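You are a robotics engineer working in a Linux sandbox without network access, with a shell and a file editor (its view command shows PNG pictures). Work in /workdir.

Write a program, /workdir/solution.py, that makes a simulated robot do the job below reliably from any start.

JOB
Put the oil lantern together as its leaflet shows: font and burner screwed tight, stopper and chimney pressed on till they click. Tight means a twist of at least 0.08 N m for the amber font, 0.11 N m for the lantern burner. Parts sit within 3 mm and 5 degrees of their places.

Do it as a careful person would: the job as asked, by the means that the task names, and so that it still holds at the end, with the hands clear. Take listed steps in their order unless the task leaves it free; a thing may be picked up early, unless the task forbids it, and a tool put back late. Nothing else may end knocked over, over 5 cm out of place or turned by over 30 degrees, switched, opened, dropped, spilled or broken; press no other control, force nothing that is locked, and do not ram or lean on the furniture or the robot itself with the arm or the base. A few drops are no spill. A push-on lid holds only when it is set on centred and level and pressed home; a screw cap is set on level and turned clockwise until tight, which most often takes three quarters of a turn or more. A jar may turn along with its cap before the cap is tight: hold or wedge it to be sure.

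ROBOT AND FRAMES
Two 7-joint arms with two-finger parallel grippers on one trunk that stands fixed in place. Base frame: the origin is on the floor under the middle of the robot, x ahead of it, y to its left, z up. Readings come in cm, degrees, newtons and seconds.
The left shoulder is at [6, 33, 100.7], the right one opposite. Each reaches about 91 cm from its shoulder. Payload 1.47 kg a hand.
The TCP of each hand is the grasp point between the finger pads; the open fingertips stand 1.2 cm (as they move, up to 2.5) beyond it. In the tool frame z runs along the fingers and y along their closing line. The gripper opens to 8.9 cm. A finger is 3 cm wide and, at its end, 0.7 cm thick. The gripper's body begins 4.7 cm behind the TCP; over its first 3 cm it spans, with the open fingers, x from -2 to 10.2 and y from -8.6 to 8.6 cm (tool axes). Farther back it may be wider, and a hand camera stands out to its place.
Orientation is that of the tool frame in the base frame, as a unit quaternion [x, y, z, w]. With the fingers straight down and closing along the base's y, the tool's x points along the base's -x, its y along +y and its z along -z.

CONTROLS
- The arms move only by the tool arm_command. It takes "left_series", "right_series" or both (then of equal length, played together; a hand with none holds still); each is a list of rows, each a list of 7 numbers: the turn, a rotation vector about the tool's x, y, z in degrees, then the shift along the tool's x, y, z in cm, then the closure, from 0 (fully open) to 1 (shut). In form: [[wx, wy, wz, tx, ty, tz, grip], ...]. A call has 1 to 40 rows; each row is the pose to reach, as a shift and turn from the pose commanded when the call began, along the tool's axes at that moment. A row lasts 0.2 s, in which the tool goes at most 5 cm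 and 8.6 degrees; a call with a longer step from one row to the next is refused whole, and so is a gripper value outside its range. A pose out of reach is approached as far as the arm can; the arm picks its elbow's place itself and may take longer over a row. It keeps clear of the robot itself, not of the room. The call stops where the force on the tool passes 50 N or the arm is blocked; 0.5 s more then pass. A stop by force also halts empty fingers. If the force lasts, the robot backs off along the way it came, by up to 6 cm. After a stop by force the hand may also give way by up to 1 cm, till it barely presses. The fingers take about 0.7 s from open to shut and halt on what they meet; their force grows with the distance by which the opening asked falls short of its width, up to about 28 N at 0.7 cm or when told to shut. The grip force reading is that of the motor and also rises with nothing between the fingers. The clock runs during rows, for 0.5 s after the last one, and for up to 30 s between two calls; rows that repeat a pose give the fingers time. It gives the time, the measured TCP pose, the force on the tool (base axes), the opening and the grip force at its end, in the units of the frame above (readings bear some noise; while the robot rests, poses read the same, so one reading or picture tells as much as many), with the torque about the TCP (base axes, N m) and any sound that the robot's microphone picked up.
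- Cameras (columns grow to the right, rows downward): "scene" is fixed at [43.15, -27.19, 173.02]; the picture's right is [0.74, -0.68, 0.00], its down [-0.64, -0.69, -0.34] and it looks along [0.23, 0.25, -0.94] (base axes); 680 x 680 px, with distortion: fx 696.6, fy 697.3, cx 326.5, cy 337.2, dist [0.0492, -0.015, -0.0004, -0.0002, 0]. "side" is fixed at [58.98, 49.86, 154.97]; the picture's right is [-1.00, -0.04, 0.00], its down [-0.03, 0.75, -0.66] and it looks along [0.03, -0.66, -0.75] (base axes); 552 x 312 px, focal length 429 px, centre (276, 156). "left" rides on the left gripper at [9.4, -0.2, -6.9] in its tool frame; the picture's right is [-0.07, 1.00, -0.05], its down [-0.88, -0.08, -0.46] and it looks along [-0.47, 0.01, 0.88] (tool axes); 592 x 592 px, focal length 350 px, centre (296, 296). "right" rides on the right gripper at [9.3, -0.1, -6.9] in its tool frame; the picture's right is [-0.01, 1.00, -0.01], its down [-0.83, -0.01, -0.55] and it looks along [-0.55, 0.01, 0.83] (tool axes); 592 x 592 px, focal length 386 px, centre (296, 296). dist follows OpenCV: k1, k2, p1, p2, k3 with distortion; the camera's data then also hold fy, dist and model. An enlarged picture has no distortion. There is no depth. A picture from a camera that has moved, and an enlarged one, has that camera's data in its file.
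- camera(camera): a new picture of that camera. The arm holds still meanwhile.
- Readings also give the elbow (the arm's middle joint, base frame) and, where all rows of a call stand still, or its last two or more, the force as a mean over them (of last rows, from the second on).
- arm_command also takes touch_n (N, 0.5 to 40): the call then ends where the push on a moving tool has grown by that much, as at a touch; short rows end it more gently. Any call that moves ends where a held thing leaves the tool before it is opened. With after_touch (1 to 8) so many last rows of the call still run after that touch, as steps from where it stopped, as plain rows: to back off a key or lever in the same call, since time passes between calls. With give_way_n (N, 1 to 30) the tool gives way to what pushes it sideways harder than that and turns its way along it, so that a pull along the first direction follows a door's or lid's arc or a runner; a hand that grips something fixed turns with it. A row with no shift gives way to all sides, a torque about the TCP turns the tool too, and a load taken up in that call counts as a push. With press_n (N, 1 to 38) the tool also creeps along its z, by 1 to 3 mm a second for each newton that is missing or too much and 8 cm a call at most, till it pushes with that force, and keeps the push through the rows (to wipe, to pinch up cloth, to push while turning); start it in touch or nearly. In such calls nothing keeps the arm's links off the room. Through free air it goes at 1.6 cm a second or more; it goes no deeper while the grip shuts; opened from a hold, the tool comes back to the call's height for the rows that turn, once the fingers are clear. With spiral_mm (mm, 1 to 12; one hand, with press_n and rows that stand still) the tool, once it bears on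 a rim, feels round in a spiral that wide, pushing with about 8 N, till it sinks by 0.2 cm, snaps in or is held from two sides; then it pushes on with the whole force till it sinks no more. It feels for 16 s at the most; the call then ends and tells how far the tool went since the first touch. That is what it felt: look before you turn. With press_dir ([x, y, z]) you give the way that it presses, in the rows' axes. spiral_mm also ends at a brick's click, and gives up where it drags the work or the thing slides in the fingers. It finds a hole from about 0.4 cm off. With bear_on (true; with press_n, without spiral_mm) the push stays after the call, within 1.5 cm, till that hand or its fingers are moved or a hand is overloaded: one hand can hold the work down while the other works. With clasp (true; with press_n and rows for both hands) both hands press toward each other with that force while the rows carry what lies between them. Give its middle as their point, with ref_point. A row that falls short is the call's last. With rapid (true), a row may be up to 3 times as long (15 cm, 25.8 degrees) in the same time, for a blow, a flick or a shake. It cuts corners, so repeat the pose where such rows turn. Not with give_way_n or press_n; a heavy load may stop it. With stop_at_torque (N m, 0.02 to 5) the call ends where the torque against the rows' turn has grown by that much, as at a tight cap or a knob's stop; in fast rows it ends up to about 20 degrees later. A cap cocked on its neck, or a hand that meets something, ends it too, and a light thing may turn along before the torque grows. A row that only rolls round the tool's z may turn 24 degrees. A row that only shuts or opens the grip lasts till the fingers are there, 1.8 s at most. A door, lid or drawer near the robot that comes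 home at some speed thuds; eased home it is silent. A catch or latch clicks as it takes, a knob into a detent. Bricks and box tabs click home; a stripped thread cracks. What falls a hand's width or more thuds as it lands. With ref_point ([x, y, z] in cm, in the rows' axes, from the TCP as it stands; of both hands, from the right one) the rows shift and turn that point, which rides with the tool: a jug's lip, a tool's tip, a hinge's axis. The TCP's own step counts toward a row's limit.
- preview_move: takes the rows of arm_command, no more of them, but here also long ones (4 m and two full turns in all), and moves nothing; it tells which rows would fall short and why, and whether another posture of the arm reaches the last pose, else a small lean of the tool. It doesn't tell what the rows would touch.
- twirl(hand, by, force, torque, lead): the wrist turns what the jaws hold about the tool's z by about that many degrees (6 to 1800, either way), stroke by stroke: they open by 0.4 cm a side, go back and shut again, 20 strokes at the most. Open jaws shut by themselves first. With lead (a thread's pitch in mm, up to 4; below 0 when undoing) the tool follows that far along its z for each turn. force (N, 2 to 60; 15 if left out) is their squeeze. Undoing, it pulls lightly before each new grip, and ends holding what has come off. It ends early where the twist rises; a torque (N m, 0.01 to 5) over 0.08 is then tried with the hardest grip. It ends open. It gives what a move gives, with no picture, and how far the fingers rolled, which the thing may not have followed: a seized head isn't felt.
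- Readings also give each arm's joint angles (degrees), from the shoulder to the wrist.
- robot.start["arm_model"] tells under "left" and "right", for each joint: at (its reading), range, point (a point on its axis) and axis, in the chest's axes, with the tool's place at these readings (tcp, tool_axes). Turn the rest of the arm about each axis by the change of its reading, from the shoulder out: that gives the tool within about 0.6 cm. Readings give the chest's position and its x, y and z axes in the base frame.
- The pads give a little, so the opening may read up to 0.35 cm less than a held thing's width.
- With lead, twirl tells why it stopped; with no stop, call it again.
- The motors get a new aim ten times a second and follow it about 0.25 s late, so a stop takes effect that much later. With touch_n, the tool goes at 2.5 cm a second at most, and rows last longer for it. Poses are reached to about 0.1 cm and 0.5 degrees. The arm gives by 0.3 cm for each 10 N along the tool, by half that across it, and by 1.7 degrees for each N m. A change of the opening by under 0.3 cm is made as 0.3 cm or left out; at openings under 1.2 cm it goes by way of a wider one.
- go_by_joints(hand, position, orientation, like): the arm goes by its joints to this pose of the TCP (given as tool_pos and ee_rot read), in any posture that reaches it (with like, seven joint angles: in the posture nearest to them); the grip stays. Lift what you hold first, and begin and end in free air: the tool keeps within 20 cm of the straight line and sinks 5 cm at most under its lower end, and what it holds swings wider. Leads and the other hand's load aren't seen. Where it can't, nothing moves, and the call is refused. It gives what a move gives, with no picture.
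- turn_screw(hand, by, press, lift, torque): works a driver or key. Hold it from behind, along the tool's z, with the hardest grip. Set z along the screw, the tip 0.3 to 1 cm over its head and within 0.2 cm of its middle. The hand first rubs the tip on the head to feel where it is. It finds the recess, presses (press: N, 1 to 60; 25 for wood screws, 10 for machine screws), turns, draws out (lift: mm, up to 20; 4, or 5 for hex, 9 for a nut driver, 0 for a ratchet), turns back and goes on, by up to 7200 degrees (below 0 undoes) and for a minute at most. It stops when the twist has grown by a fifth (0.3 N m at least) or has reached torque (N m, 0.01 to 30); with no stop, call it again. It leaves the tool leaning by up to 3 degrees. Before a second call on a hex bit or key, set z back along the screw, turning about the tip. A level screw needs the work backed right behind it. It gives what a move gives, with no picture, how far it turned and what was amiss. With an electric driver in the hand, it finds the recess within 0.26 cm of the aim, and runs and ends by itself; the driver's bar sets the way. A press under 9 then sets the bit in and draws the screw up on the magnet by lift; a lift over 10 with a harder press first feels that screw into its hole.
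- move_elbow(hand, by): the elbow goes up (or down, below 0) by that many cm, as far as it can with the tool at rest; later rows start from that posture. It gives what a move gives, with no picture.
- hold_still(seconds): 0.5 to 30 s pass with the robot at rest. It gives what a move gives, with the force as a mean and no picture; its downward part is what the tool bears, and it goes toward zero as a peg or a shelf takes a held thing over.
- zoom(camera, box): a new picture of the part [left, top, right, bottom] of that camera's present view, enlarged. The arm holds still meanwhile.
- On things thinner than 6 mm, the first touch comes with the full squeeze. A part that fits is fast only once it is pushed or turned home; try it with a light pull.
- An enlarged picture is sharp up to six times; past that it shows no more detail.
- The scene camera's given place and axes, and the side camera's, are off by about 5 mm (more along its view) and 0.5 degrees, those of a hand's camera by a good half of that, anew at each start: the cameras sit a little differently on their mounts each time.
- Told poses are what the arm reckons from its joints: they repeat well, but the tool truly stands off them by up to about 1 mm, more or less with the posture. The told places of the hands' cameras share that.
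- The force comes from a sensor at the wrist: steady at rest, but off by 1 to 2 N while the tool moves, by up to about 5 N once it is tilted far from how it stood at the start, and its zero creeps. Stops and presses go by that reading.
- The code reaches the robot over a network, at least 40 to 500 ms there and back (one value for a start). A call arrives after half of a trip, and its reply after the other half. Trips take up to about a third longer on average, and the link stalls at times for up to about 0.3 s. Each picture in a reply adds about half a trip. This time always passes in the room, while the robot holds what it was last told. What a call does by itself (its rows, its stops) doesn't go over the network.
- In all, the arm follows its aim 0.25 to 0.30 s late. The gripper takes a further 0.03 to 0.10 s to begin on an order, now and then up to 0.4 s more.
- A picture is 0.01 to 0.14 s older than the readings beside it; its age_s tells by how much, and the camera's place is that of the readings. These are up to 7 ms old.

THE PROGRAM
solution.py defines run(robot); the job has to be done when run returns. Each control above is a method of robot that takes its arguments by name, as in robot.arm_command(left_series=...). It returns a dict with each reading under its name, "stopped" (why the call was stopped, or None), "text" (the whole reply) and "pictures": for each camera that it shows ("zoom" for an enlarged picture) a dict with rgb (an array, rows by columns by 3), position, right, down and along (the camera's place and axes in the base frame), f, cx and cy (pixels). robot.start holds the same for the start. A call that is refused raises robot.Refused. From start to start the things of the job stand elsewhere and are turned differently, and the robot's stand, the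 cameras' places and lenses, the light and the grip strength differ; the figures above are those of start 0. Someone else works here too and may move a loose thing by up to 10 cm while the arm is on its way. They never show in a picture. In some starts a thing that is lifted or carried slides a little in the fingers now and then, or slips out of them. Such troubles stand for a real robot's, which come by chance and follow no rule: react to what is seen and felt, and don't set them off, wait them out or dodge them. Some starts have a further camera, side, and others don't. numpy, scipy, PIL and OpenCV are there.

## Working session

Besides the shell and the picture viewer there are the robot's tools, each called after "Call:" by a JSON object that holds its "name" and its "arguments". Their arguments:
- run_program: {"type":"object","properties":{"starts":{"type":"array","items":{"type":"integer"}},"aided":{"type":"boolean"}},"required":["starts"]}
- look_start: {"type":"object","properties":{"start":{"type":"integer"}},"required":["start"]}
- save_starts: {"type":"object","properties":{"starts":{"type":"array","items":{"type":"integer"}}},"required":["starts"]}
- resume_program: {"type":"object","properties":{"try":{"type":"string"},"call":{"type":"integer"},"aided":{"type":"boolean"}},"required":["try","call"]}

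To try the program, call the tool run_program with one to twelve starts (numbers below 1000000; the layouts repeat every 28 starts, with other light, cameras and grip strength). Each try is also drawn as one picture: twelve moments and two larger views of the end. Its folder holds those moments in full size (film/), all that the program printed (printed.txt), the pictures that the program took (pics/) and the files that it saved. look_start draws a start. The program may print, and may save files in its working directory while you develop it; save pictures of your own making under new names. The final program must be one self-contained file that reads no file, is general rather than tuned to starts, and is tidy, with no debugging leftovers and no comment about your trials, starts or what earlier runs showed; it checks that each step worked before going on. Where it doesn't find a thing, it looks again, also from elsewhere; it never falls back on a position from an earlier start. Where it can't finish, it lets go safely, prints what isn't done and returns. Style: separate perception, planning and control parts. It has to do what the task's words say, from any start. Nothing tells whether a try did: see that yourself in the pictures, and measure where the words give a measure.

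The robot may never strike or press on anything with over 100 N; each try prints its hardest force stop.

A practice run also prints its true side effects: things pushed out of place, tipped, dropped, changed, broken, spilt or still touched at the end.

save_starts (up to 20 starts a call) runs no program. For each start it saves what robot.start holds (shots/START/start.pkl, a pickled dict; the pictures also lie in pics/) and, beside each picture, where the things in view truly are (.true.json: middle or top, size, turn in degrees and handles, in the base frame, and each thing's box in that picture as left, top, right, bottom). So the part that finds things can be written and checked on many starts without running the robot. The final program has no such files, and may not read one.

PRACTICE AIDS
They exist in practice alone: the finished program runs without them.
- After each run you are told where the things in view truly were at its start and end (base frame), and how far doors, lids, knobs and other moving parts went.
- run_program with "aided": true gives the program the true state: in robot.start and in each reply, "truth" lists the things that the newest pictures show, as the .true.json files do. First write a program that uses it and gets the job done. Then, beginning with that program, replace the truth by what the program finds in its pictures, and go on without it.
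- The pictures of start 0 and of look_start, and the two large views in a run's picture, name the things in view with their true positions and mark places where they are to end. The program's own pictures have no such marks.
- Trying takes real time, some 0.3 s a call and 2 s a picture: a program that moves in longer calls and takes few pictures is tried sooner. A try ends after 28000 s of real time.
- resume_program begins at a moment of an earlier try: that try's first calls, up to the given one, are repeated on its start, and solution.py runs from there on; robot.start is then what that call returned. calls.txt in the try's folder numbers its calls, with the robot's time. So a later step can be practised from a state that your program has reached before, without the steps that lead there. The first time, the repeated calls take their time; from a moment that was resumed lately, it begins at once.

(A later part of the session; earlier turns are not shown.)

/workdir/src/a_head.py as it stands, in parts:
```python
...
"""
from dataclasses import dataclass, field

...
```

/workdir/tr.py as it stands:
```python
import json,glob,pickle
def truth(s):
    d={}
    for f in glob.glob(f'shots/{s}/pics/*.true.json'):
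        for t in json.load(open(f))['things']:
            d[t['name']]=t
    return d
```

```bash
            ways.append((cost, Pose((tips * scale + higher) * UP - axes @ edge, axes).inverse()))
    return sorted(ways, key=lambda way: way[0])


def set_upright(tool, grip, place):
    """The tool pose nearest to tool in its turn that stands the held part upright on place."""
    R = swing((tool @ grip).axis, UP) @ tool.R
    return Pose(place - R @ grip.p, R)


def taut(values):
    """The lowest arch that lies over all the values."""
    arch = np.array(values, float)
    for i, j in itertools.combinations(range(len(arch)), 2):
        arch[i:j + 1] = np.maximum(arch[i:j + 1], np.linspace(values[i], values[j], j - i + 1))
    return arch


@dataclass
class Transfer:
    """Where to take a part, where to set it down, and how far it can then be turned clockwise."""
    cost: float
    grip: Pose
    pick: Pose
    place: Pose
    sweep: float


class Planner:
    """Plans the poses and paths of one arm."""
    WRIST_BEHIND = 24.68
    WRIST_ASIDE = 7.6
    STRETCH = 64.85
    MOST_ROLL = 145

    def __init__(self, shoulder):
        self.shoulder = shoulder

    def outward(self, point):
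        return azimuth_of(point - self.shoulder)

    def roll(self, tool):
        """How far the camera is turned from pointing away from the shoulder."""
        return wrap(azimuth_of(tool.R[:, 1]) + 90 - self.outward(tool.p))

    def slack(self, tool):
        """How much farther the arm could stretch."""
        x, y, z = tool.into(self.shoulder)
        return self.STRETCH - np.hypot(np.hypot(x, y) - self.WRIST_ASIDE, z + self.WRIST_BEHIND)

    def rest(self):
        side = np.sign(self.shoulder[1])
        return Pose(self.shoulder + [22, 9 * side, 7.5], hand_axes(10 * side, 0))

    def leaned(self, tool, angle):
        return tool.turned(rotation(angle * heading(self.outward(tool.p) - 90)), tool.p)

    def _lift_and_lean(self, tool, cloud, bodies, floor, margin):
        """How far to raise a pose till the cloud is over all things, and to lean it to stay in reach."""
        for lean in range(0, 31, 2):
            pose = self.leaned(tool, lean)
            points = pose.out(cloud)
            lift = max(0.0, floor - points[:, 2].min())
            for shape, body in bodies:
                over = points[flat(points - body.p) < shape.radius + margin, 2]
                lift = max(lift, body.p[2] + shape.height + margin - over.min(initial=np.inf))
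            if self.slack(pose.shifted(lift * UP)) > 0.5:
                break
        return lift, lean

    def above(self, bench, tool, cloud, margin=1.5):
        lift, lean = self._lift_and_lean(tool, cloud, bench.bodies(), bench.level + 4, margin)
        return self.leaned(tool, lean).shifted(lift * UP)

    def line(self, start, roll, end):
        """Poses from start to end; the wrist, now at roll, turns the way that its range allows."""
        turn = self.outward(end.p) + self.roll(end) - self.outward(start.p) - roll
        rest = turn_of(rotation(-turn * UP) @ end.R @ start.R.T)
        count = int(max(np.linalg.norm(end.p - start.p) / 1.5, abs(turn) / 6, np.linalg.norm(rest) / 4)) + 2
        return [Pose(start.p + k * (end.p - start.p), rotation(k * turn * UP) @ rotation(k * rest) @ start.R)
                for k in np.linspace(0, 1, count)]

    def route(self, bench, start, roll, end, cloud, margin=1.5, floor=4.0):
        """A path that rises from start, arches over what is in the way and comes down to end."""
        line, bodies = self.line(start, roll, end), bench.bodies()
        lifts, leans = zip(*[self._lift_and_lean(pose, cloud, bodies, bench.level + floor, margin) for pose in line])
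        return [self.leaned(pose, lean).shifted(lift * UP)
                for pose, lift, lean in zip(line, taut(lifts), taut(leans))] + [end]

    def awkwardness(self, tool, cloud, bodies, lift):
        """The cost of working at a pose that is come to from lift above; infinite if it can't be done."""
        slack, roll = min(self.slack(tool), self.slack(tool.shifted(lift * UP))), abs(self.roll(tool))
        if slack < 0.4 or roll > self.MOST_ROLL:
            return np.inf
        points = tool.out(cloud)
        gap = min((shape.clearance(pose.into(points)).min() for shape, pose in bodies if flat(pose.p - tool.p) < 25),
                  default=1.0)
        if gap < 0.1:
            return np.inf
        return 0.06 * roll + 5 * max(0.0, 2.0 - slack) + 100 * max(0.0, 0.4 - gap)

    def _best_turn(self, pose, turns, grip, cloud, bodies, lift, sweep=0):
        """Cost, tool pose and free clockwise sweep for the best of the turns, which are 10 degrees apart."""
        tools = [pose @ Pose(np.zeros(3), rotation(turn * UP)) @ grip.inverse() for turn in turns]
        costs = np.array([self.awkwardness(tool, cloud, bodies, lift) for tool in tools])
        options = [(np.take(costs, range(k - steps, k + 1), mode="wrap").max() + 0.25 * (sweep - 10 * steps),
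                    tool, 10 * steps) for k, tool in enumerate(tools) for steps in range(sweep // 10 + 1)]
        return min(options, key=lambda option: option[0])

    def transfer(self, bench, name, goal, turns=range(0, 360, 10), lift=1.0, sweep=0):
        """The best way to bring a part to goal, turned by one of turns; its cost may be infinite."""
        part = PARTS[name]
        cloud = hand_cloud(part.width * bench.scale + 2 * part.room)
        here = bench.bodies()
        there = bench.bodies(without=bench.lantern if name in bench.lantern else [name])
        between_spokes = [a + b for a in (0, 120, 240) for b in (0, -10, 10, -20, 20)]
        best = None
        for cost, grip in grips(name, bench.scale):
            if best is not None and cost >= best.cost:
                break
            taking, pick, _ = self._best_turn(bench.poses[name], between_spokes if part.aside else range(0, 360, 10),
                                              grip, cloud, here, 2.5)
            if best is None or cost + taking < best.cost:
                grip = pick.inverse() @ bench.poses[name]
                setting, place, free = self._best_turn(goal, turns, grip, cloud, there, lift, sweep)
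                if best is None or cost + taking + setting < best.cost:
                    best = Transfer(cost + taking + setting, grip, pick, place, free)
        return best

    def fitting(self, bench, name):
        """The transfer of a part to its seat on the lantern."""
        part = PARTS[name]
        goal = facing(Pose(bench.seat(name)), azimuth_of(bench.pose(part.host).R[:, 0]))
        turns = [a + b for a in (0, 120, 240) for b in (0, -15, 15, -30, 30)] if part.aside else range(0, 360, 10)
        top = max(bench.poses[other].p[2] + bench.shapes[other].height for other in bench.lantern)
        return self.transfer(bench, name, goal, turns, top + 2 - goal.p[2], 160 if part.torque else 0)

    def straight_down(self, bench, name, point, width, across=0.0):
        """The best upright pose with the fingertips round or on a point of a part."""
        grip = Pose(np.array([across, 0, fingertip(width)]), hand_axes(0, 0).T)
        cost, tool, _ = self._best_turn(Pose(point), range(0, 360, 10), grip, hand_cloud(width),
                                        bench.bodies(without=[name]), 1.0)
        if np.isinf(cost):
            raise Trouble(f"the hand can't stand upright over the {name}")
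        return tool

    def viewpoint(self, bench, name, tool, cloud, camera_at, load):
        """A pose near tool from which the hand's camera sees a part past the load (shape and grip)."""
        shape, target = bench.shapes[name], bench.pose(name)
        others = [body for body in bench.bodies() if body[0] is not shape]
        poses = [self.above(bench, tool.shifted(-back * heading(azimuth_of(tool.R[:, 0]))), cloud) for back in range(13)]
        counts = np.array([len(camera_at(pose).visible_edges(shape, target, [(load[0], pose @ load[1]), *others])[0])
                           * (self.slack(pose) > 0.3) for pose in poses])
        return poses[np.argmax(counts >= 0.88 * counts.max())]

    def looking_at(self, point, distance, roll=0, tilt=15, bank=0):
        """A pose with the point that far before the hand, as near to these angles as the arm reaches."""
        for k in np.linspace(0, 1, 21):
            axes = hand_axes(self.outward(point) + (1 - k) * roll, tilt + k * (55 - tilt)) @ rotation([bank, 0, 0])
            tool = Pose(point - axes @ [2.5, 0, distance], axes)
            if self.slack(tool) > 1.5:
                break
        return tool

    def calibration_poses(self, point, distance):
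        return [self.looking_at(point, distance + more, *angles) for more, angles in
                ((2, (0, 15, 0)), (3, (-70, 32, 0)), (0, (-130, 0, 0)), (5, (0, 40, 0)), (3, (70, 32, 0)), (0, (130, 0, 0)))]

    def site(self, bench, farthest, wishes):
        """The best place for the lantern: near enough, and with the wished gaps to the loose parts."""
        now, radius = bench.poses["foot"].p, max(bench.shapes[name].radius for name in bench.lantern)
        ticks = np.arange(-30, 30.1, 0.25)
        places = now + np.stack(np.meshgrid(ticks, ticks, 0.0), -1).reshape(-1, 3)
        inside = -(places[:, :2] @ bench.border[:, :2].T + bench.border[:, 2]).max(1)
        beyond = np.maximum(abs(bench.holder.into(places))[:, :2] - np.array([9.1, 2.7]) * bench.scale, 0)
        gaps = [(flat(beyond) - bench.shapes["foot"].radius, 1.0)]
        gaps += [(flat(places - pose.p) - bench.shapes[name].radius - radius, wishes.get(name, 1.5))
                 for name, pose in bench.poses.items() if name not in bench.lantern]
        cost = 0.02 * flat(places - now) + 0.3 * (flat(places - now) > 0) + 10 * np.maximum(3.5 - inside, 0)
        cost += 0.5 * np.maximum(flat(places - self.shoulder) - farthest, 0) ** 2
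        for gap, wish in gaps:
            cost += 2 * np.maximum(1 - gap / wish, 0) ** 2 + 100 * np.maximum(0.6 - gap, 0)
        return places[cost.argmin()]
E
cat > src/g_control.py <<'E'


# ----------------------------------------------------------------------------------------
# Control
# ----------------------------------------------------------------------------------------

class Arm:
    """Moves one arm and reads its senses."""
    GIVE = np.array([0.015, 0.015, 0.03])

    def __init__(self, robot, side):
        self.robot, self.side = robot, side
        self.reply = robot.start
        model = robot.start["arm_model"][side]
        self.shoulder = np.array(robot.start["chest position"]) + model["point"][0]
        self.roll_sign = -np.sign(np.dot(model["axis"][-1], self.tool.axis))
        self.closure = 0.0
        self.holding = False
        self.clicks = 0
        self.zero = self.force

    def _reading(self, name):
        return np.array(self.reply[f"{self.side}_{name}"], float)

    @property
    def tool(self):
        return Pose(self._reading("tool_pos"), Rotation.from_quat(self._reading("ee_rot")).as_matrix())

    @property
    def width(self):
        return float(self._reading("gripper_width"))

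    @property
    def force(self):
        return self._reading("mean force" if f"{self.side}_mean force" in self.reply else "ft_force")

    @property
    def push(self):
        """The force on the tool since it was last tared."""
        return self.force - self.zero

    @property
    def twist(self):
        return float(self._reading("moment")[2])

    @property
    def wrist(self):
        return self.roll_sign * self._reading("joint angles")[-1]

    def _call(self, control, **arguments):
        try:
            self.reply = getattr(self.robot, control)(**arguments)
        except self.robot.Refused as refusal:
            raise Trouble(f"the robot refused a move: {refusal}") from refusal
        heard = str(self.reply.get("heard") or "")
        self.clicks += "snap" in heard or "click" in heard
        if self.holding and self.width < 0.4:
            self.holding = False
            raise Slipped("a part slipped out of the fingers")
        return self.reply["stopped"]

    def _play(self, poses, base, **options):
        rows = [[*turn_of(base.R.T @ pose.R), *base.into(pose.p), self.closure] for pose in poses]
        return self._call("arm_command", **{f"{self.side}_series": np.array(rows).tolist()}, **options)

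    def follow(self, path, stride=3.5, **options):
        """Goes through the poses at up to stride a row, and tells why it stopped early, if it did."""
        path = [self.tool, *path]
        legs = [(a, b.p - a.p, turn_of(b.R @ a.R.T)) for a, b in zip(path, path[1:])]
        marks = np.cumsum([0.0] + [max(np.linalg.norm(shift) / stride, np.linalg.norm(turn) / 7.5, 1e-6)
                                   for _, shift, turn in legs])
        steps = np.ones(int(np.ceil(marks[-1])))
        if not options and marks[-1] > 0.3:
            steps = np.r_[0.3, 0.6, steps, 0.6, 0.3]
        rows = []
        for at in np.interp(np.cumsum(steps) / steps.sum() * marks[-1], marks, range(len(marks))):
            leg = min(int(at), len(legs) - 1)
            start, shift, turn = legs[leg]
            rows.append(Pose(start.p + (at - leg) * shift, rotation((at - leg) * turn) @ start.R))
        rows = [path[0], *rows, path[-1], path[-1]]
        for first in range(1, len(rows), 40):
            stopped = self._play(rows[first:first + 40], rows[first - 1], **options)
            if stopped:
                return stopped
        return None

    def go(self, path, stride=3.5):
        stopped = self.follow(path, stride)
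        if stopped:
            self.wait()
            raise Trouble(f"the arm was stopped: {stopped}")

    def settle(self, pose, within=0.03):
        """Takes out what is left of the error after a move."""
        for _ in range(4):
            error = pose.inverse() @ self.tool
            if np.linalg.norm(error.p) < within and np.linalg.norm(turn_of(error.R)) < 6 * within:
                break
            self.go([pose])

    def shift(self, by, stride=1.5):
        self.go([self.tool.shifted(by)], stride)

    def wait(self):
        self._call("hold_still", seconds=0.5)

    def tare(self):
        self.zero = self.force

    def lower(self, distance, stride, touch=3.0):
        """Goes straight down, and tells whether it touched something."""
        stopped = self.follow([self.tool.shifted(-distance * UP)], stride, touch_n=touch)
        if stopped:
            self.wait()
        return bool(stopped)

    def press(self, force, travel):
        """Pushes down ever harder, yielding sideways, up to that force, that travel or a click."""
        clicks, bottom = self.clicks, self.tool.p[2] - travel
        for _ in range(4 + int(force / 2.5)):
            push = self.push
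            if self.clicks > clicks or self.tool.p[2] < bottom or (push[2] > force - 1 and flat(push) < 2):
                break
            self.shift(self.GIVE * [*push[:2], -np.clip(force - push[2], -5, 5)])

    def unload(self, force=0.0):
        """Backs off till the tool bears no more than that force."""
        for _ in range(5):
            push = self.push - force * UP
            if push[2] < 1.0 and flat(push) < 1.2:
                break
            self.shift(self.GIVE * [*push[:2], max(push[2], 0.0)])

    def _bearing_down(self, force):
        return dict(press_n=force, press_dir=(-UP @ self.tool.R).tolist())

    def feel_in(self):
        self._play([self.tool] * 3, self.tool, spiral_mm=4, **self._bearing_down(6))

    def turn(self, about, angle, step, force, **options):
        """Turns clockwise about an upright axis while bearing down; tells why it stopped early."""
        axis, count = -UP @ self.tool.R, int(np.ceil(angle / step))
        rows = [[*(axis * angle * k / count), 0, 0, 0, self.closure] for k in range(1, count + 1)]
        pivot = self.tool.into([*about[:2], self.tool.p[2]])
        return self._call("arm_command", **{f"{self.side}_series": np.array(rows).tolist()}, ref_point=pivot.tolist(),
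                          **self._bearing_down(force), **options)

    def twirl(self, angle, torque):
        self.holding = False
        stopped = self._call("twirl", hand=self.side, by=angle, force=15, torque=torque, lead=1.4)
        self.closure = 1 - self.width / FULL_OPENING
        return stopped

    def open(self, width):
        self.holding, self.closure = False, float(np.clip(1 - width / FULL_OPENING, 0, 1))
        for _ in range(3):
            if abs(self.width - width) < 0.15:
                break
            self._play([self.tool], self.tool)

    def shut(self):
        self.closure = 1.0
        self._play([self.tool] * 3, self.tool)
        self.holding = True

    def swing_to(self, pose):
        """Goes by the joints, into a posture with the elbow up."""
        self._call("go_by_joints", hand=self.side, position=pose.p.tolist(),
                   orientation=Rotation.from_matrix(pose.R).as_quat().tolist(), like=[0, -30, 0, 130, 0, 60, 0])
E
cat > src/h_job.py <<'E'


# ----------------------------------------------------------------------------------------
# The job
# ----------------------------------------------------------------------------------------

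class Hand:
    """An arm with its camera and its planner."""

    def __init__(self, robot, side):
        self.arm = Arm(robot, side)
        self.eye = Eye(robot, side, lambda: (self.arm.tool, self.arm.width))
        self.planner = Planner(self.arm.shoulder)
        self.calibrated = False


class Job:
    REACH_LOW, REACH_HIGH = (30, -75), (100, 75)

    def __init__(self, robot):
        self.hands = [Hand(robot, side) for side in ("left", "right")]
        self.scene = Eye(robot, "scene")
        self.arm = self.eye = self.planner = self.bench = None
        self.load = None
        self.done = []

    # Moving about

    def cloud(self):
        """Points on the hand and on what it carries."""
        cloud = hand_cloud(self.arm.width)
        return np.vstack([cloud, self.load]) if self.arm.holding else cloud

    def roll(self):
        return self.arm.wrist + wrap(self.planner.roll(self.arm.tool) - self.arm.wrist)

    def travel(self, pose, **limits):
        route = self.planner.route(self.bench, self.arm.tool, self.roll(), pose, self.cloud(), **limits)
        self.arm.go(route, 2.0 if self.arm.holding else 3.5)

    def hover(self, pose):
        pose = self.planner.above(self.bench, pose, self.cloud())
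        self.travel(pose)
        return pose

    def park(self):
        if flat(self.arm.tool.p - self.planner.rest().p) > 2:
            self.travel(self.planner.rest(), margin=3.0, floor=8.0)

    # Getting to know the table

    def prepare(self):
        for hand in self.hands:
            hand.arm.shift(max(0.0, hand.planner.rest().p[2] - hand.arm.tool.p[2]) * UP, 3.5)
            hand.arm.swing_to(hand.planner.rest())
        ring = self.scene.spot_ring(self.REACH_LOW, self.REACH_HIGH, range(62, 87, 3))
        hand = min(self.hands, key=lambda hand: flat(ring - hand.arm.shoulder))
        self.arm, self.eye, self.planner = hand.arm, hand.eye, hand.planner
        scale, ring = self.calibrate(ring)
        self.bench = Bench(scale, ring[2])
        self.bench.poses["ring"] = Pose(ring)
        self.park()
        self.scene.align(self.bench)
        self.survey()
        self.bench.note_layout()

    def calibrate(self, ring):
        """Looks at the ring from all round to learn how the hand's camera sits; returns scale and place."""
        shape = Shape(1.0, **KIT["ring"])
        for _ in range(4):
            self.arm.go(self.planner.line(self.arm.tool, self.roll(), self.planner.looking_at(ring, 30)))
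            ring = self.eye.spot_ring(ring - 18, ring + 18, ring[2] + np.arange(-8, 9))
            sightings = []
            try:
                for pose in self.planner.calibration_poses(ring, 21):
                    self.arm.go(self.planner.line(self.arm.tool, self.roll(), pose))
                    view, seen = self.eye.sight_ring(shape, ring, 2.2, 0.06)
                    sightings.append((view.told, view.pose.inverse() @ seen))
            except Lost:
                continue
            solution = solve_mount(sightings)
            if solution:
                self.eye.correction, scale, ring = solution
                return scale, ring
        raise Trouble("the hand's camera could not be calibrated")

    def survey(self):
        self.park()
        loose = [name for name in PARTS if name not in self.bench.lantern or self.bench.lantern == [name]]
        missing = self.scene.survey(self.bench, loose, self.REACH_LOW, self.REACH_HIGH)
        if missing:
            raise Lost("not found: " + ", ".join(missing))

    def note(self, name, pose):
        """Takes a new measure of a part; the rest of the lantern goes along with a part of it."""
        if name in self.bench.lantern or name == "filler":
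            self.bench.move_lantern(Pose((pose.p - self.bench.pose(name).p) * [1, 1, 0]))
        if name != "filler":
            self.bench.poses[name] = pose

    # Handling parts

    def reach_down(self, pose):
        """Brings the open fingers from above to a pose, without touching anything."""
        over = self.planner.above(self.bench, pose, self.cloud(), 0.5)
        over = Pose(over.p, pose.R)
        self.travel(over, margin=0.5)
        self.arm.settle(over, 0.06)
        if self.arm.lower(over.p[2] - pose.p[2], 0.45, touch=5.0):
            self.arm.go([over])
            raise Lost("the fingers met something on their way down")
        self.arm.settle(pose, 0.04)
        self.arm.tare()

    def take(self, name, plan):
        """Grips a part. plan() gives its transfer, which is returned with the part's pose in the hand."""
        part, bench = PARTS[name], self.bench
        self.arm.open(part.width * bench.scale + 2 * part.room)
        self.hover(plan().pick)
        self.note(name, self.eye.locate(bench, name, 1.0))
        transfer = plan()
        self.reach_down(transfer.pick)
        grip = self.arm.tool.inverse() @ bench.poses[name]
        self.arm.shut()
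        if abs(self.arm.width - part.width * bench.scale) > 0.4:
            raise Slipped(f"the fingers missed the {name}")
        return transfer, grip

    def let_go(self, name):
        self.arm.open(PARTS[name].width * self.bench.scale + 2 * PARTS[name].room)
        lift = self.planner.above(self.bench, self.arm.tool, self.cloud()).p[2] - self.arm.tool.p[2]
        self.arm.shift(lift * UP)

    def feasible(self, transfer, name):
        if np.isinf(transfer.cost):
            raise Trouble(f"there is no way to take the {name} and set it down")
        return transfer

    def move_lantern(self, goal, turns=range(0, 360, 10)):
        """Carries the lantern by its topmost screwed part, just over the table; goal is for that part."""
        bench = self.bench
        name = [name for name in ("foot", "font", "burner") if name in bench.lantern][-1]
        transfer, grip = self.take(name, lambda: self.feasible(self.planner.transfer(bench, name, goal, turns), name))
        start = self.arm.tool
        carried = {part: bench.poses.pop(part) for part in bench.lantern}
        self.load = np.vstack([start.into(pose.out(bench.shapes[part].skin())) for part, pose in carried.items()])
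        try:
            self.arm.shift(0.9 * UP, 0.5)
            end = set_upright(transfer.place, grip, goal.p)
            self.travel(end.shifted(0.6 * UP), margin=0.5, floor=0.5)
            self.arm.lower(1.5, 0.12)
            self.arm.press(1.0, 1.0)
        finally:
            motion = self.arm.tool @ start.inverse()
            place = motion.out(carried[name].p)
            turn = rotation(azimuth_of(motion.R[:, 0]) * UP)
            bench.poses.update({part: Pose(np.r_[place[:2], pose.p[2]], turn @ pose.R) for part, pose in carried.items()})
        self.let_go(name)

    def make_room(self, name):
        """Moves or turns the lantern so that the hand can fit this part."""
        bench, planner = self.bench, self.planner
        if name == "stopper":
            font = bench.poses["font"]
            if abs(wrap(azimuth_of(font.R[:, 0]) - planner.outward(font.p))) > 80:
                self.move_lantern(facing(font, planner.outward(font.p)), range(-40, 41, 10))
        elif name in ("font", "wick"):
            site = (planner.site(bench, 66, {"chimney": 3}) if name == "font" else
                    planner.site(bench, 61, {"wick": 7, "spreader": 7, "chimney": 5, "shade": 4}))
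            if flat(site - bench.poses["foot"].p) > 0:
                self.move_lantern(bench.poses[bench.lantern[-1]].shifted(site - bench.poses["foot"].p))

    def set_on(self, name):
        """Fetches a part and sets it on its seat."""
        part, bench, arm = PARTS[name], self.bench, self.arm
        shape = bench.shapes[name]
        transfer, grip = self.take(name, lambda: self.feasible(self.planner.fitting(bench, name), name))
        del bench.poses[name]
        self.load = grip.out(shape.skin())
        arm.shift(2.0 * UP, 0.6)
        for attempt in range(3):
            place = set_upright(transfer.place, grip, bench.seat(name))
            self.travel(self.planner.viewpoint(bench, part.host, place, self.cloud(),
                                               lambda tool: self.eye.camera((tool, arm.width)), (shape, grip)))
            grip = self.eye.held(bench, name, grip)
            self.load = grip.out(shape.skin())
            self.note(part.host, self.eye.locate(bench, part.host, 0.8, held=[(shape, arm.tool @ grip)]))
            if self.insert(name, set_upright(transfer.place, grip, bench.seat(name)), feel=attempt > 0):
                break
        else:
            raise Trouble(f"the {name} does not go into its seat")
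        if transfer.sweep:
            arm.turn(bench.seat(name), transfer.sweep, 5, 5)
        if part.clicks:
            arm.press(13, 0.25)
        arm.unload(2.0)
        bench.poses[name] = facing(Pose((arm.tool @ grip).p), azimuth_of((arm.tool @ grip).R[:, 0]))
        bench.lantern.append(name)
        self.let_go(name)

    def insert(self, name, home, feel):
        """Lowers the held part toward the tool pose home, and tells whether it went in."""
        part, arm = PARTS[name], self.arm
        entry, short = part.entry * self.bench.scale, part.short * self.bench.scale
        over = home.shifted((entry + 0.3) * UP)
        self.travel(over.shifted(0.4 * UP))
        arm.settle(over)
        arm.tare()
        arm.lower(entry + 0.3 - short + 0.15, 0.07)

        def is_in():
            return arm.tool.p[2] - home.p[2] - short < min(0.25, (entry - short) / 2)
        if not is_in():
            arm.press(5, entry)
        if not is_in() and feel:
            arm.feel_in()
        if not is_in() and arm.push[2] < 3:
            arm.lower(arm.tool.p[2] - home.p[2] - short + 0.1, 0.07)
        if is_in():
            return True
        arm.unload()
        return False

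    def screw(self, name):
        """Runs a part down its thread and tightens it, bearing down so that the foot stays put."""
        part, bench, arm = PARTS[name], self.bench, self.arm
        width = part.width * bench.scale
        for _ in range(8):
            self.note(name, self.eye.locate(bench, name, 1.0, lean=2.0, rise=0.3))
            self.reach_down(self.planner.straight_down(bench, name, bench.poses[name].out((part.tips[-1] + 0.1) * bench.scale * UP), width))
            height, twist = arm.tool.p[2], 0.0
            if arm.twirl(800, 0.08):
                arm.go([arm.tool.turned(rotation(-k * self.roll() * UP), arm.tool.p) for k in (0.5, 1.0)])
                arm.tare()
                slack = arm.twist
                arm.shut()
                arm.turn(arm.tool.p, 60, 1.5, 12, stop_at_torque=part.torque)
                twist = abs(arm.twist - slack)
                arm.wait()
                arm.unload()
            bench.poses[name] = bench.poses[name].shifted((arm.tool.p[2] - height) * UP)
            self.let_go(name)
            if twist > 0.8 * part.torque:
                return
        raise Trouble(f"the {name} does not get tight")

    def press_home(self, name):
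        """Presses on top of a part with the fingertips till it clicks."""
        bench, arm, shape = self.bench, self.arm, self.bench.shapes[name]
        width = 2.0 * bench.scale if name == "chimney" else 0.0
        pose = self.eye.locate(bench, name, 0.6, lean=3.0, rise=0.2)
        top = self.planner.straight_down(bench, name, pose.out(shape.height * UP), width, PARTS[name].across[0])
        arm.open(width)
        self.travel(top.shifted(0.6 * UP))
        arm.settle(top.shifted(0.4 * UP), 0.05)
        arm.tare()
        arm.lower(0.8, 0.08)
        arm.press(42, 0.6)
        arm.unload()
        arm.shift(1.0 * UP)
        self.let_go(name)

    def check(self, name):
        bench = self.bench
        if name == "font":
            self.travel(self.planner.looking_at(bench.poses[name].out(6 * UP), 12))
        pose = self.eye.locate(bench, name, 1.0, lean=3.0, rise=0.3)
        if PARTS[name].torque:
            self.note(name, facing(Pose(np.r_[pose.out(5 * UP)[:2], bench.seat(name)[2]]), azimuth_of(pose.R[:, 0])))
        if np.linalg.norm(pose.p - bench.seat(name)) > 0.3 or pose.lean > 4:
            raise Trouble(f"the {name} does not sit right")

    def fit(self, name):
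        self.make_room(name)
        clicks = self.arm.clicks
        self.set_on(name)
        if PARTS[name].torque:
            self.screw(name)
        if PARTS[name].clicks and self.arm.clicks == clicks:
            self.press_home(name)
            if self.arm.clicks == clicks:
                raise Trouble(f"the {name} does not click")
        self.check(name)
        self.done.append(name)

    def run(self):
        try:
            self.prepare()
            for name in list(PARTS)[1:]:
                self.fit(name)
        except Trouble as trouble:
            print("Not done:", trouble)
        self.park()


def run(robot):
    Job(robot).run()
E
cat > dev.py <<'E'


# ---- development log (not part of the final program)
import pickle as _pk, traceback as _tb, time as _time, zlib as _z
_S = dict(n=0, fits=[], job=None, T={})
def _log(*a):
    with np.printoptions(precision=2, suppress=True, linewidth=200):
        open('log.txt', 'a').write(' '.join(('%.2f' % x) if isinstance(x, (float, np.floating)) else str(x) for x in a) + '\n')
class _Robot:
    def __init__(s, r): s.r = r; s.start = r.start; s.Refused = r.Refused
    def __getattr__(s, k):
        def f(**a):
            _S['n'] += 1
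            d = getattr(s.r, k)(**a)
            for t in d.get('truth') or []:
                o = _S['T'].get(t['name']); _S['T'][t['name']] = t
                if o is None or np.abs(np.subtract(o['centre'], t['centre'])).max() > .15 or abs(o['tilt'] - t['tilt']) > 1:
                    if 'peg l' not in t['name']: _log('      TRUE', t['name'], t['centre'], 'tilt', t['tilt'], 'z', t['foot_top_z'])
            return d
        return f
_oc = Arm._call
def _call(s, c, **a):
    try: return _oc(s, c, **a)
    finally:
        r = s.reply; rows = a.get(s.side + '_series')
        ex = [l for l in r['text'].split('\n') if not l.startswith(('left_', 'right_', 'chest', 't:', 'right joints', 'left joints'))]
        who = [f.name for f in _tb.extract_stack()[:-1] if f.name not in ('w', '_play', 'follow', 'go', 'run', '_run', 'fit', '<module>')][-2:]
        _log('    #%d' % _S['n'], r['t'], '/'.join(who), len(rows) if rows else '', s.tool.p, 'F', s.push.round(1), 'M', s.twist, 'w', s.width, 'j7 %d' % s.wrist, ' '.join(ex)[:200])
Arm._call = _call
def _wrap(cls, k, show=None):
    o = getattr(cls, k)
    def w(s, *a, **kw):
        if cls is Job: _S['job'] = s; _log('>', k, *[x for x in a if isinstance(x, str)], *[x.p for x in a if isinstance(x, Pose)])
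        try: r = o(s, *a, **kw)
        except Trouble as e:
            if not hasattr(e, 'logged'): e.logged = 1; _log('!!', k, type(e).__name__, e)
            raise
        if show: show(s, r, *a)
        return r
    setattr(cls, k, w)
for _k in 'prepare survey take move_lantern set_on screw press_home check fit reach_down recover put_back stand_up use search'.split():
    if hasattr(Job, _k): _wrap(Job, _k)
_wrap(Job, 'insert', lambda s, r, n, home, *a: _log('  INSERT', n, r, 'left', s.arm.tool.p - home.p - PARTS[n].short * s.bench.scale * UP, 'F', s.arm.push))
_wrap(Job, 'calibrate', lambda s, r, *a: _log('  CAL', s.arm.side, '%.4f' % r[0], r[1], s.eye.correction.p, turn_of(s.eye.correction.R)))
_wrap(Planner, 'transfer', lambda s, r, b, n, *a: _log('  plan', n, 'cost', r.cost, 'tilt %d' % round(180 - r.pick.lean), 'roll %d %d' % (s.roll(r.pick), s.roll(r.place)), 'slack', s.slack(r.pick), s.slack(r.place), 'sweep', r.sweep))
_wrap(Eye, 'held', lambda s, r, b, n, g: _log('  HELD', n, r.p - g.p, turn_of(r.R @ g.R.T)))
_of = fit_pose
def fit_pose(view, shape, guesses, span, rise=0.07, lean=0.01, others=(), **kw):
    pose, share = _of(view, shape, guesses, span, rise, lean, others, **kw)
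    nm = lambda sh: min(KIT, key=lambda n: abs(np.log(np.max(KIT[n]['section'], 0) / [sh.radius, sh.height])).sum() + abs(len(KIT[n]['section']) - len(sh.section)))
    g = guesses[len(guesses) // 2]
    _log('  fit[%d]' % len(_S['fits']), _tb.extract_stack()[-2].name, nm(shape), 'share', share, pose.p, 'd', pose.p - g.p, 'lean', pose.lean)
    P = lambda p: (p.p, p.R)
    _S['fits'].append(dict(crc=_z.crc32(view.rgb.tobytes()), cam=P(view.pose), f=view.f, c=view.centre, hand=view.hand and (P(view.hand[0]), view.hand[1]), name=nm(shape), scale=shape.radius / np.max(KIT[nm(shape)]['section'], 0)[0], by=_tb.extract_stack()[-2].name,
        guesses=[P(g) for g in guesses], span=span, rise=rise, lean=lean, others=[(nm(s), P(p)) for s, p in others], pose=P(pose), share=share))
    return pose, share
_os = solve_mount
def solve_mount(x):
    r = _os(x)
    if r: _log('  residuals', np.array([(t @ r[0] @ Pose(s.p * r[1], s.R)).p - r[2] for t, s in x]).ravel())
    else: _log('!! solve_mount disagrees')
    return r
_run = run
def run(robot):
    t = _time.process_time()
    try: _run(_Robot(robot))
    except Exception: _log('!! CRASH', _tb.format_exc())
    _log('END done', _S['job'] and _S['job'].done, 'cpu', _time.process_time() - t)
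    _pk.dump(_S['fits'], open('fits.pkl', 'wb'))
E
cat > build <<'E'
#!/bin/bash
# build [final]: lib.py = the program; solution.py = program (+ dev log unless final)
cd /workdir; cat src/[a-z]_*.py > lib.py
if [ "$1" = final ]; then cp lib.py solution.py; else cat lib.py dev.py > solution.py; fi
python3 -c "import solution"
E
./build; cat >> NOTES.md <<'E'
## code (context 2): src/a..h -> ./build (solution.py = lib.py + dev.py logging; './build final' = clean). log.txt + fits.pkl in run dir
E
cat > t5.py <<'E'
from lib import *
from tr import truth
import time,sys
np.set_printoptions(precision=1,suppress=True,linewidth=170)
def bench_of(s):
    T={k.split()[-1]:t for k,t in truth(s).items()}; k=T['chimney']['size'][2]/13; B=Bench(k,T['foot']['foot_top_z'][0])
    for n in PARTS:
        t=T[n]; p=np.array([*t['centre'][:2],B.level+PARTS[n].rest*k])
        if n=='burner': p-=.4*k*heading(t['yaw']-90)
        B.poses[n]=Pose(p,rotation((t['yaw']+(30 if n=='ring' else 0))*UP))
    B.note_layout(); return B
def one(s):
    B=bench_of(s); k=B.scale; t0=time.time()
    P=Planner(np.array([6,33 if B.poses['ring'].p[1]>0 else -33,100.7])); out=[]
    for n in list(PARTS)[1:]:
        if n in('font','wick'):
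            site=P.site(B,66,{"chimney": 3}) if n=='font' else P.site(B,61,{"wick": 7, "spreader": 7, "chimney": 5, "shade": 4})
            d=site-B.poses['foot'].p; top=B.lantern[-1]; tr=P.transfer(B,top,B.poses[top].shifted(d)); B.move_lantern(Pose(d))
            out.append('[%.0f>%.1f %.0f]'%(flat(d),flat(site-P.shoulder),tr.cost))
        tr=P.fitting(B,n); out.append('%s %.0f/%.0f'%(n[:3],180-tr.pick.lean,tr.cost)+(' s%d'%tr.sweep if PARTS[n].torque else ''))
        B.poses[n]=facing(Pose(B.seat(n)),P.outward(B.seat(n))+60); B.lantern.append(n)
    return ' '.join([str(s),'LR'[int(P.shoulder[1]<0)],*out,'%.0fs'%(time.time()-t0)])
if __name__=='__main__':
    for s in range(28): print(one(s))
E
python3 t5.py
```

```text
Traceback (most recent call last):
  File "/workdir/t5.py", line 24, in <module>
    for s in range(28): print(one(s))
                              ~~~^^^
  File "/workdir/t5.py", line 18, in one
    d=site-B.poses['foot'].p; top=B.lantern[-1]; tr=P.transfer(B,top,B.poses[top].shifted(d)); B.move_lantern(Pose(d))
                                                    ~~~~~~~~~~^^^^^^^^^^^^^^^^^^^^^^^^^^^^^^^
  File "/workdir/lib.py", line 881, in transfer
    for cost, grip in grips(name, bench.scale):
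                      ~~~~~^^^^^^^^^^^^^^^^^^^
  File "/workdir/lib.py", line 753, in grips
    for tilt, tips, across, side in itertools.product(range(0, 56, 5), part.tips, part.across, sides):
                                    ^^^^^^^^^
NameError: name 'itertools' is not defined. Did you forget to import 'itertools'?
```

```bash
cd /workdir && sed -i 's/^from dataclasses import/import itertools\nfrom dataclasses import/' src/a_head.py && ./build && python3 t5.py
```

```text
0 R [5>66.0 3] fon 30/36 s160 sto 0/3 rin 0/1 bur 0/5 s160 [8>58.0 0] wic 0/8 spr 0/1 chi 0/0 sha 0/0 1s
1 R [0>66.5 0] fon 25/30 s160 sto 0/3 rin 0/2 bur 0/5 s160 [6>60.9 0] wic 0/10 spr 0/0 chi 0/0 sha 5/5 1s
2 L [9>66.0 10] fon 20/30 s160 sto 5/8 rin 0/1 bur 0/5 s160 [5>61.0 0] wic 0/9 spr 0/0 chi 0/0 sha 5/5 1s
3 R [2>66.0 0] fon 25/31 s160 sto 5/9 rin 0/1 bur 0/7 s160 [5>61.0 2] wic 0/12 spr 0/0 chi 0/0 sha 5/5 1s
4 R [7>66.1 5] fon 0/5 s160 sto 0/3 rin 0/1 bur 0/5 s160 [5>61.0 0] wic 0/10 spr 0/0 chi 0/0 sha 25/25 1s
5 R [0>64.5 0] fon 0/5 s160 sto 0/3 rin 0/1 bur 0/5 s160 [5>61.0 0] wic 0/8 spr 0/0 chi 0/0 sha 10/10 0s
6 R [9>66.0 5] fon 35/41 s160 sto 0/3 rin 0/1 bur 0/5 s160 [9>61.1 0] wic 0/10 spr 0/0 chi 0/0 sha 5/5 1s
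7 R [5>66.0 4] fon 20/31 s160 sto 5/8 rin 0/2 bur 0/5 s160 [5>61.0 0] wic 0/10 spr 0/0 chi 0/0 sha 5/5 1s
8 R [7>66.0 7] fon 0/5 s160 sto 0/3 rin 0/1 bur 0/5 s160 [5>61.0 0] wic 0/12 spr 0/1 chi 0/0 sha 10/14 1s
9 R [5>66.0 4] fon 25/32 s160 sto 10/13 rin 0/1 bur 0/5 s160 [5>61.0 0] wic 0/7 spr 0/0 chi 0/0 sha 5/5 0s
10 R [11>66.2 10] fon 20/26 s160 sto 5/13 rin 0/1 bur 0/5 s160 [10>61.0 0] wic 0/11 spr 0/0 chi 0/0 sha 5/5 1s
11 R [19>57.4 12] fon 20/25 s160 sto 0/6 rin 0/2 bur 0/5 s160 [11>61.2 0] wic 0/9 spr 0/0 chi 0/0 sha 5/5 0s
12 R [2>65.9 0] fon 0/5 s160 sto 0/3 rin 0/1 bur 0/8 s160 [5>61.1 0] wic 0/10 spr 0/0 chi 0/0 sha 15/15 0s
13 R [9>66.7 9] fon 30/39 s160 sto 5/11 rin 0/2 bur 0/8 s160 [9>61.0 1] wic 0/12 spr 0/0 chi 0/0 sha 5/5 1s
14 R [4>66.1 0] fon 25/30 s160 sto 15/18 rin 0/1 bur 5/10 s160 [14>54.3 0] wic 0/8 spr 0/1 chi 0/0 sha 5/7 0s
15 R [2>66.0 0] fon 15/20 s160 sto 0/3 rin 0/1 bur 0/6 s160 [9>57.2 0] wic 0/10 spr 0/0 chi 0/0 sha 0/0 1s
16 R [4>66.0 0] fon 25/34 s160 sto 0/3 rin 0/1 bur 0/8 s160 [5>61.0 3] wic 0/11 spr 0/0 chi 0/0 sha 0/4 0s
17 R [3>66.0 0] fon 0/6 s160 sto 0/3 rin 0/1 bur 0/6 s160 [5>61.0 2] wic 0/12 spr 0/0 chi 0/0 sha 25/25 1s
18 R [5>66.0 4] fon 20/29 s160 sto 0/8 rin 0/3 bur 0/8 s160 [7>61.1 3] wic 0/14 spr 0/0 chi 0/0 sha 0/4 1s
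19 R [6>66.6 5] fon 20/25 s160 sto 0/3 rin 0/0 bur 0/5 s160 [8>61.1 0] wic 0/11 spr 0/0 chi 0/0 sha 5/5 0s
20 R [6>66.0 5] fon 5/10 s160 sto 0/6 rin 0/2 bur 0/5 s160 [5>61.0 0] wic 0/11 spr 0/0 chi 0/0 sha 0/5 1s
21 R [2>66.0 0] fon 15/25 s160 sto 0/3 rin 0/3 bur 0/5 s160 [5>61.1 0] wic 0/10 spr 0/0 chi 0/0 sha 0/5 1s
22 R [8>66.0 5] fon 20/29 s160 sto 0/3 rin 0/3 bur 0/5 s160 [8>61.1 0] wic 0/8 spr 0/0 chi 0/1 sha 0/5 0s
23 R [4>66.0 1] fon 10/18 s160 sto 0/3 rin 0/1 bur 0/7 s160 [5>61.0 0] wic 0/7 spr 0/0 chi 0/0 sha 5/5 0s
24 R [2>66.1 0] fon 15/21 s160 sto 5/8 rin 0/1 bur 0/8 s160 [6>61.0 3] wic 0/10 spr 0/0 chi 0/0 sha 0/2 1s
25 R [2>66.0 0] fon 0/8 s160 sto 0/3 rin 0/1 bur 0/5 s160 [5>61.0 0] wic 0/9 spr 0/0 chi 0/0 sha 15/15 0s
26 R [5>66.0 3] fon 30/37 s160 sto 15/18 rin 0/1 bur 5/10 s160 [7>61.0 0] wic 0/10 spr 0/1 chi 0/0 sha 5/5 1s
27 R [5>66.0 0] fon 15/22 s160 sto 0/3 rin 0/2 bur 0/8 s160 [5>61.0 3] wic 0/12 spr 0/0 chi 0/0 sha 0/0 1s
```

Call:
{"name": "run_program", "arguments": {"starts": [0,19], "aided": true}}

```text
start 0: the program ran to its end; ended at 70 s after 39 calls; force stops 0; side effects: none; picture: runs/016_start0/film.png
truly, at the start (base frame, cm): lantern foot middle [73.2, -10.7, 76.0], turned -137.0 degrees; shade ring middle [56.2, -11.7, 75.6], turned -106.0 degrees; round wick middle [59.4, 1.4, 75.9], turned -154.0 degrees; flame spreader middle [62.4, -1.5, 75.4], turned 145.0 degrees; opal shade middle [71.5, -25.7, 77.9], turned -116.0 degrees; amber font middle [79.2, 3.9, 77.3], turned 104.0 degrees; filler stopper middle [56.8, 11.8, 75.0], turned -60.0 degrees; lantern burner middle [58.5, 6.8, 76.8], turned -67.0 degrees; glass chimney middle [58.5, -28.6, 80.2], turned -174.0 degrees; burner holder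 middle [59.6, 5.1, 74.3], turned -67.0 degrees; red peg light middle [58.6, 23.8, 75.7], turned -169.0 degrees; yellow peg light middle [58.0, 26.9, 75.7], turned -169.0 degrees; blue peg light middle [62.1, 24.4, 75.7], turned -169.0 degrees; red peg light middle [57.5, 30.0, 75.7], turned -169.0 degrees; red peg light middle [61.5, 27.6, 75.7], turned -169.0 degrees; blue peg light middle [56.9, 33.2, 75.7], turned -169.0 degrees
truly, at the end (base frame, cm): lantern foot middle [73.2, -10.7, 76.0], turned -137.0 degrees; shade ring middle [56.2, -11.7, 75.6], turned -106.0 degrees; round wick middle [59.4, 1.4, 75.9], turned -154.0 degrees; flame spreader middle [62.4, -1.5, 75.4], turned 145.0 degrees; opal shade middle [71.5, -25.7, 77.9], turned -116.0 degrees; amber font middle [79.2, 3.9, 77.3], turned 104.0 degrees; filler stopper middle [56.8, 11.8, 75.0], turned -60.0 degrees; lantern burner middle [58.5, 6.8, 76.8], turned -67.0 degrees; glass chimney middle [58.5, -28.6, 80.2], turned -174.0 degrees; yellow peg light middle [56.3, 36.3, 75.7], turned -169.0 degrees; blue peg light middle [56.9, 33.2, 75.7], turned -169.0 degrees
Not done: the foot is not where it was

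start 19: the program ran to its end; ended at 569 s after 275 calls; force stops 0; side effects: oil ring is still touched; picture: runs/016_start19/film.png
truly, at the start (base frame, cm): lantern foot middle [75.9, -15.7, 75.5], turned -116.0 degrees; shade ring middle [61.6, -11.8, 75.1], turned -102.0 degrees; round wick middle [63.3, 5.6, 75.4], turned -100.0 degrees; flame spreader middle [64.8, 2.9, 74.9], turned -88.0 degrees; opal shade middle [68.6, -31.5, 77.5], turned -90.0 degrees; amber font middle [75.3, 3.1, 76.8], turned 177.0 degrees; filler stopper middle [55.1, 14.1, 74.5], turned 32.0 degrees; lantern burner middle [58.4, 9.7, 76.3], turned -49.0 degrees; glass chimney middle [56.6, -25.9, 79.9], turned 175.0 degrees; burner holder middle [60.0, 8.5, 73.7], turned -49.0 degrees; red peg light middle [62.5, 17.7, 75.3], turned -174.0 degrees; yellow peg light middle [62.1, 21.0, 75.3], turned -174.0 degrees; red peg light middle [61.8, 24.4, 75.3], turned -174.0 degrees; blue peg light middle [66.2, 18.1, 75.3], turned -174.0 degrees
truly, at the end (base frame, cm): lantern foot middle [70.5, -18.9, 75.5], turned -148.0 degrees; shade ring middle [27.2, -46.7, 103.6], turned -144.0 degrees; round wick middle [63.3, 5.6, 75.4], turned -100.0 degrees; flame spreader middle [64.8, 2.9, 74.9], turned -88.0 degrees; opal shade middle [68.6, -31.5, 77.5], turned -90.0 degrees; amber font middle [70.5, -18.9, 80.8], turned 83.0 degrees; filler stopper middle [70.9, -15.8, 83.4], turned 40.0 degrees; lantern burner middle [58.4, 9.7, 76.3], turned -49.0 degrees; glass chimney middle [56.6, -25.9, 79.9], turned 175.0 degrees
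Not done: the ring can't be made out in the hand
```

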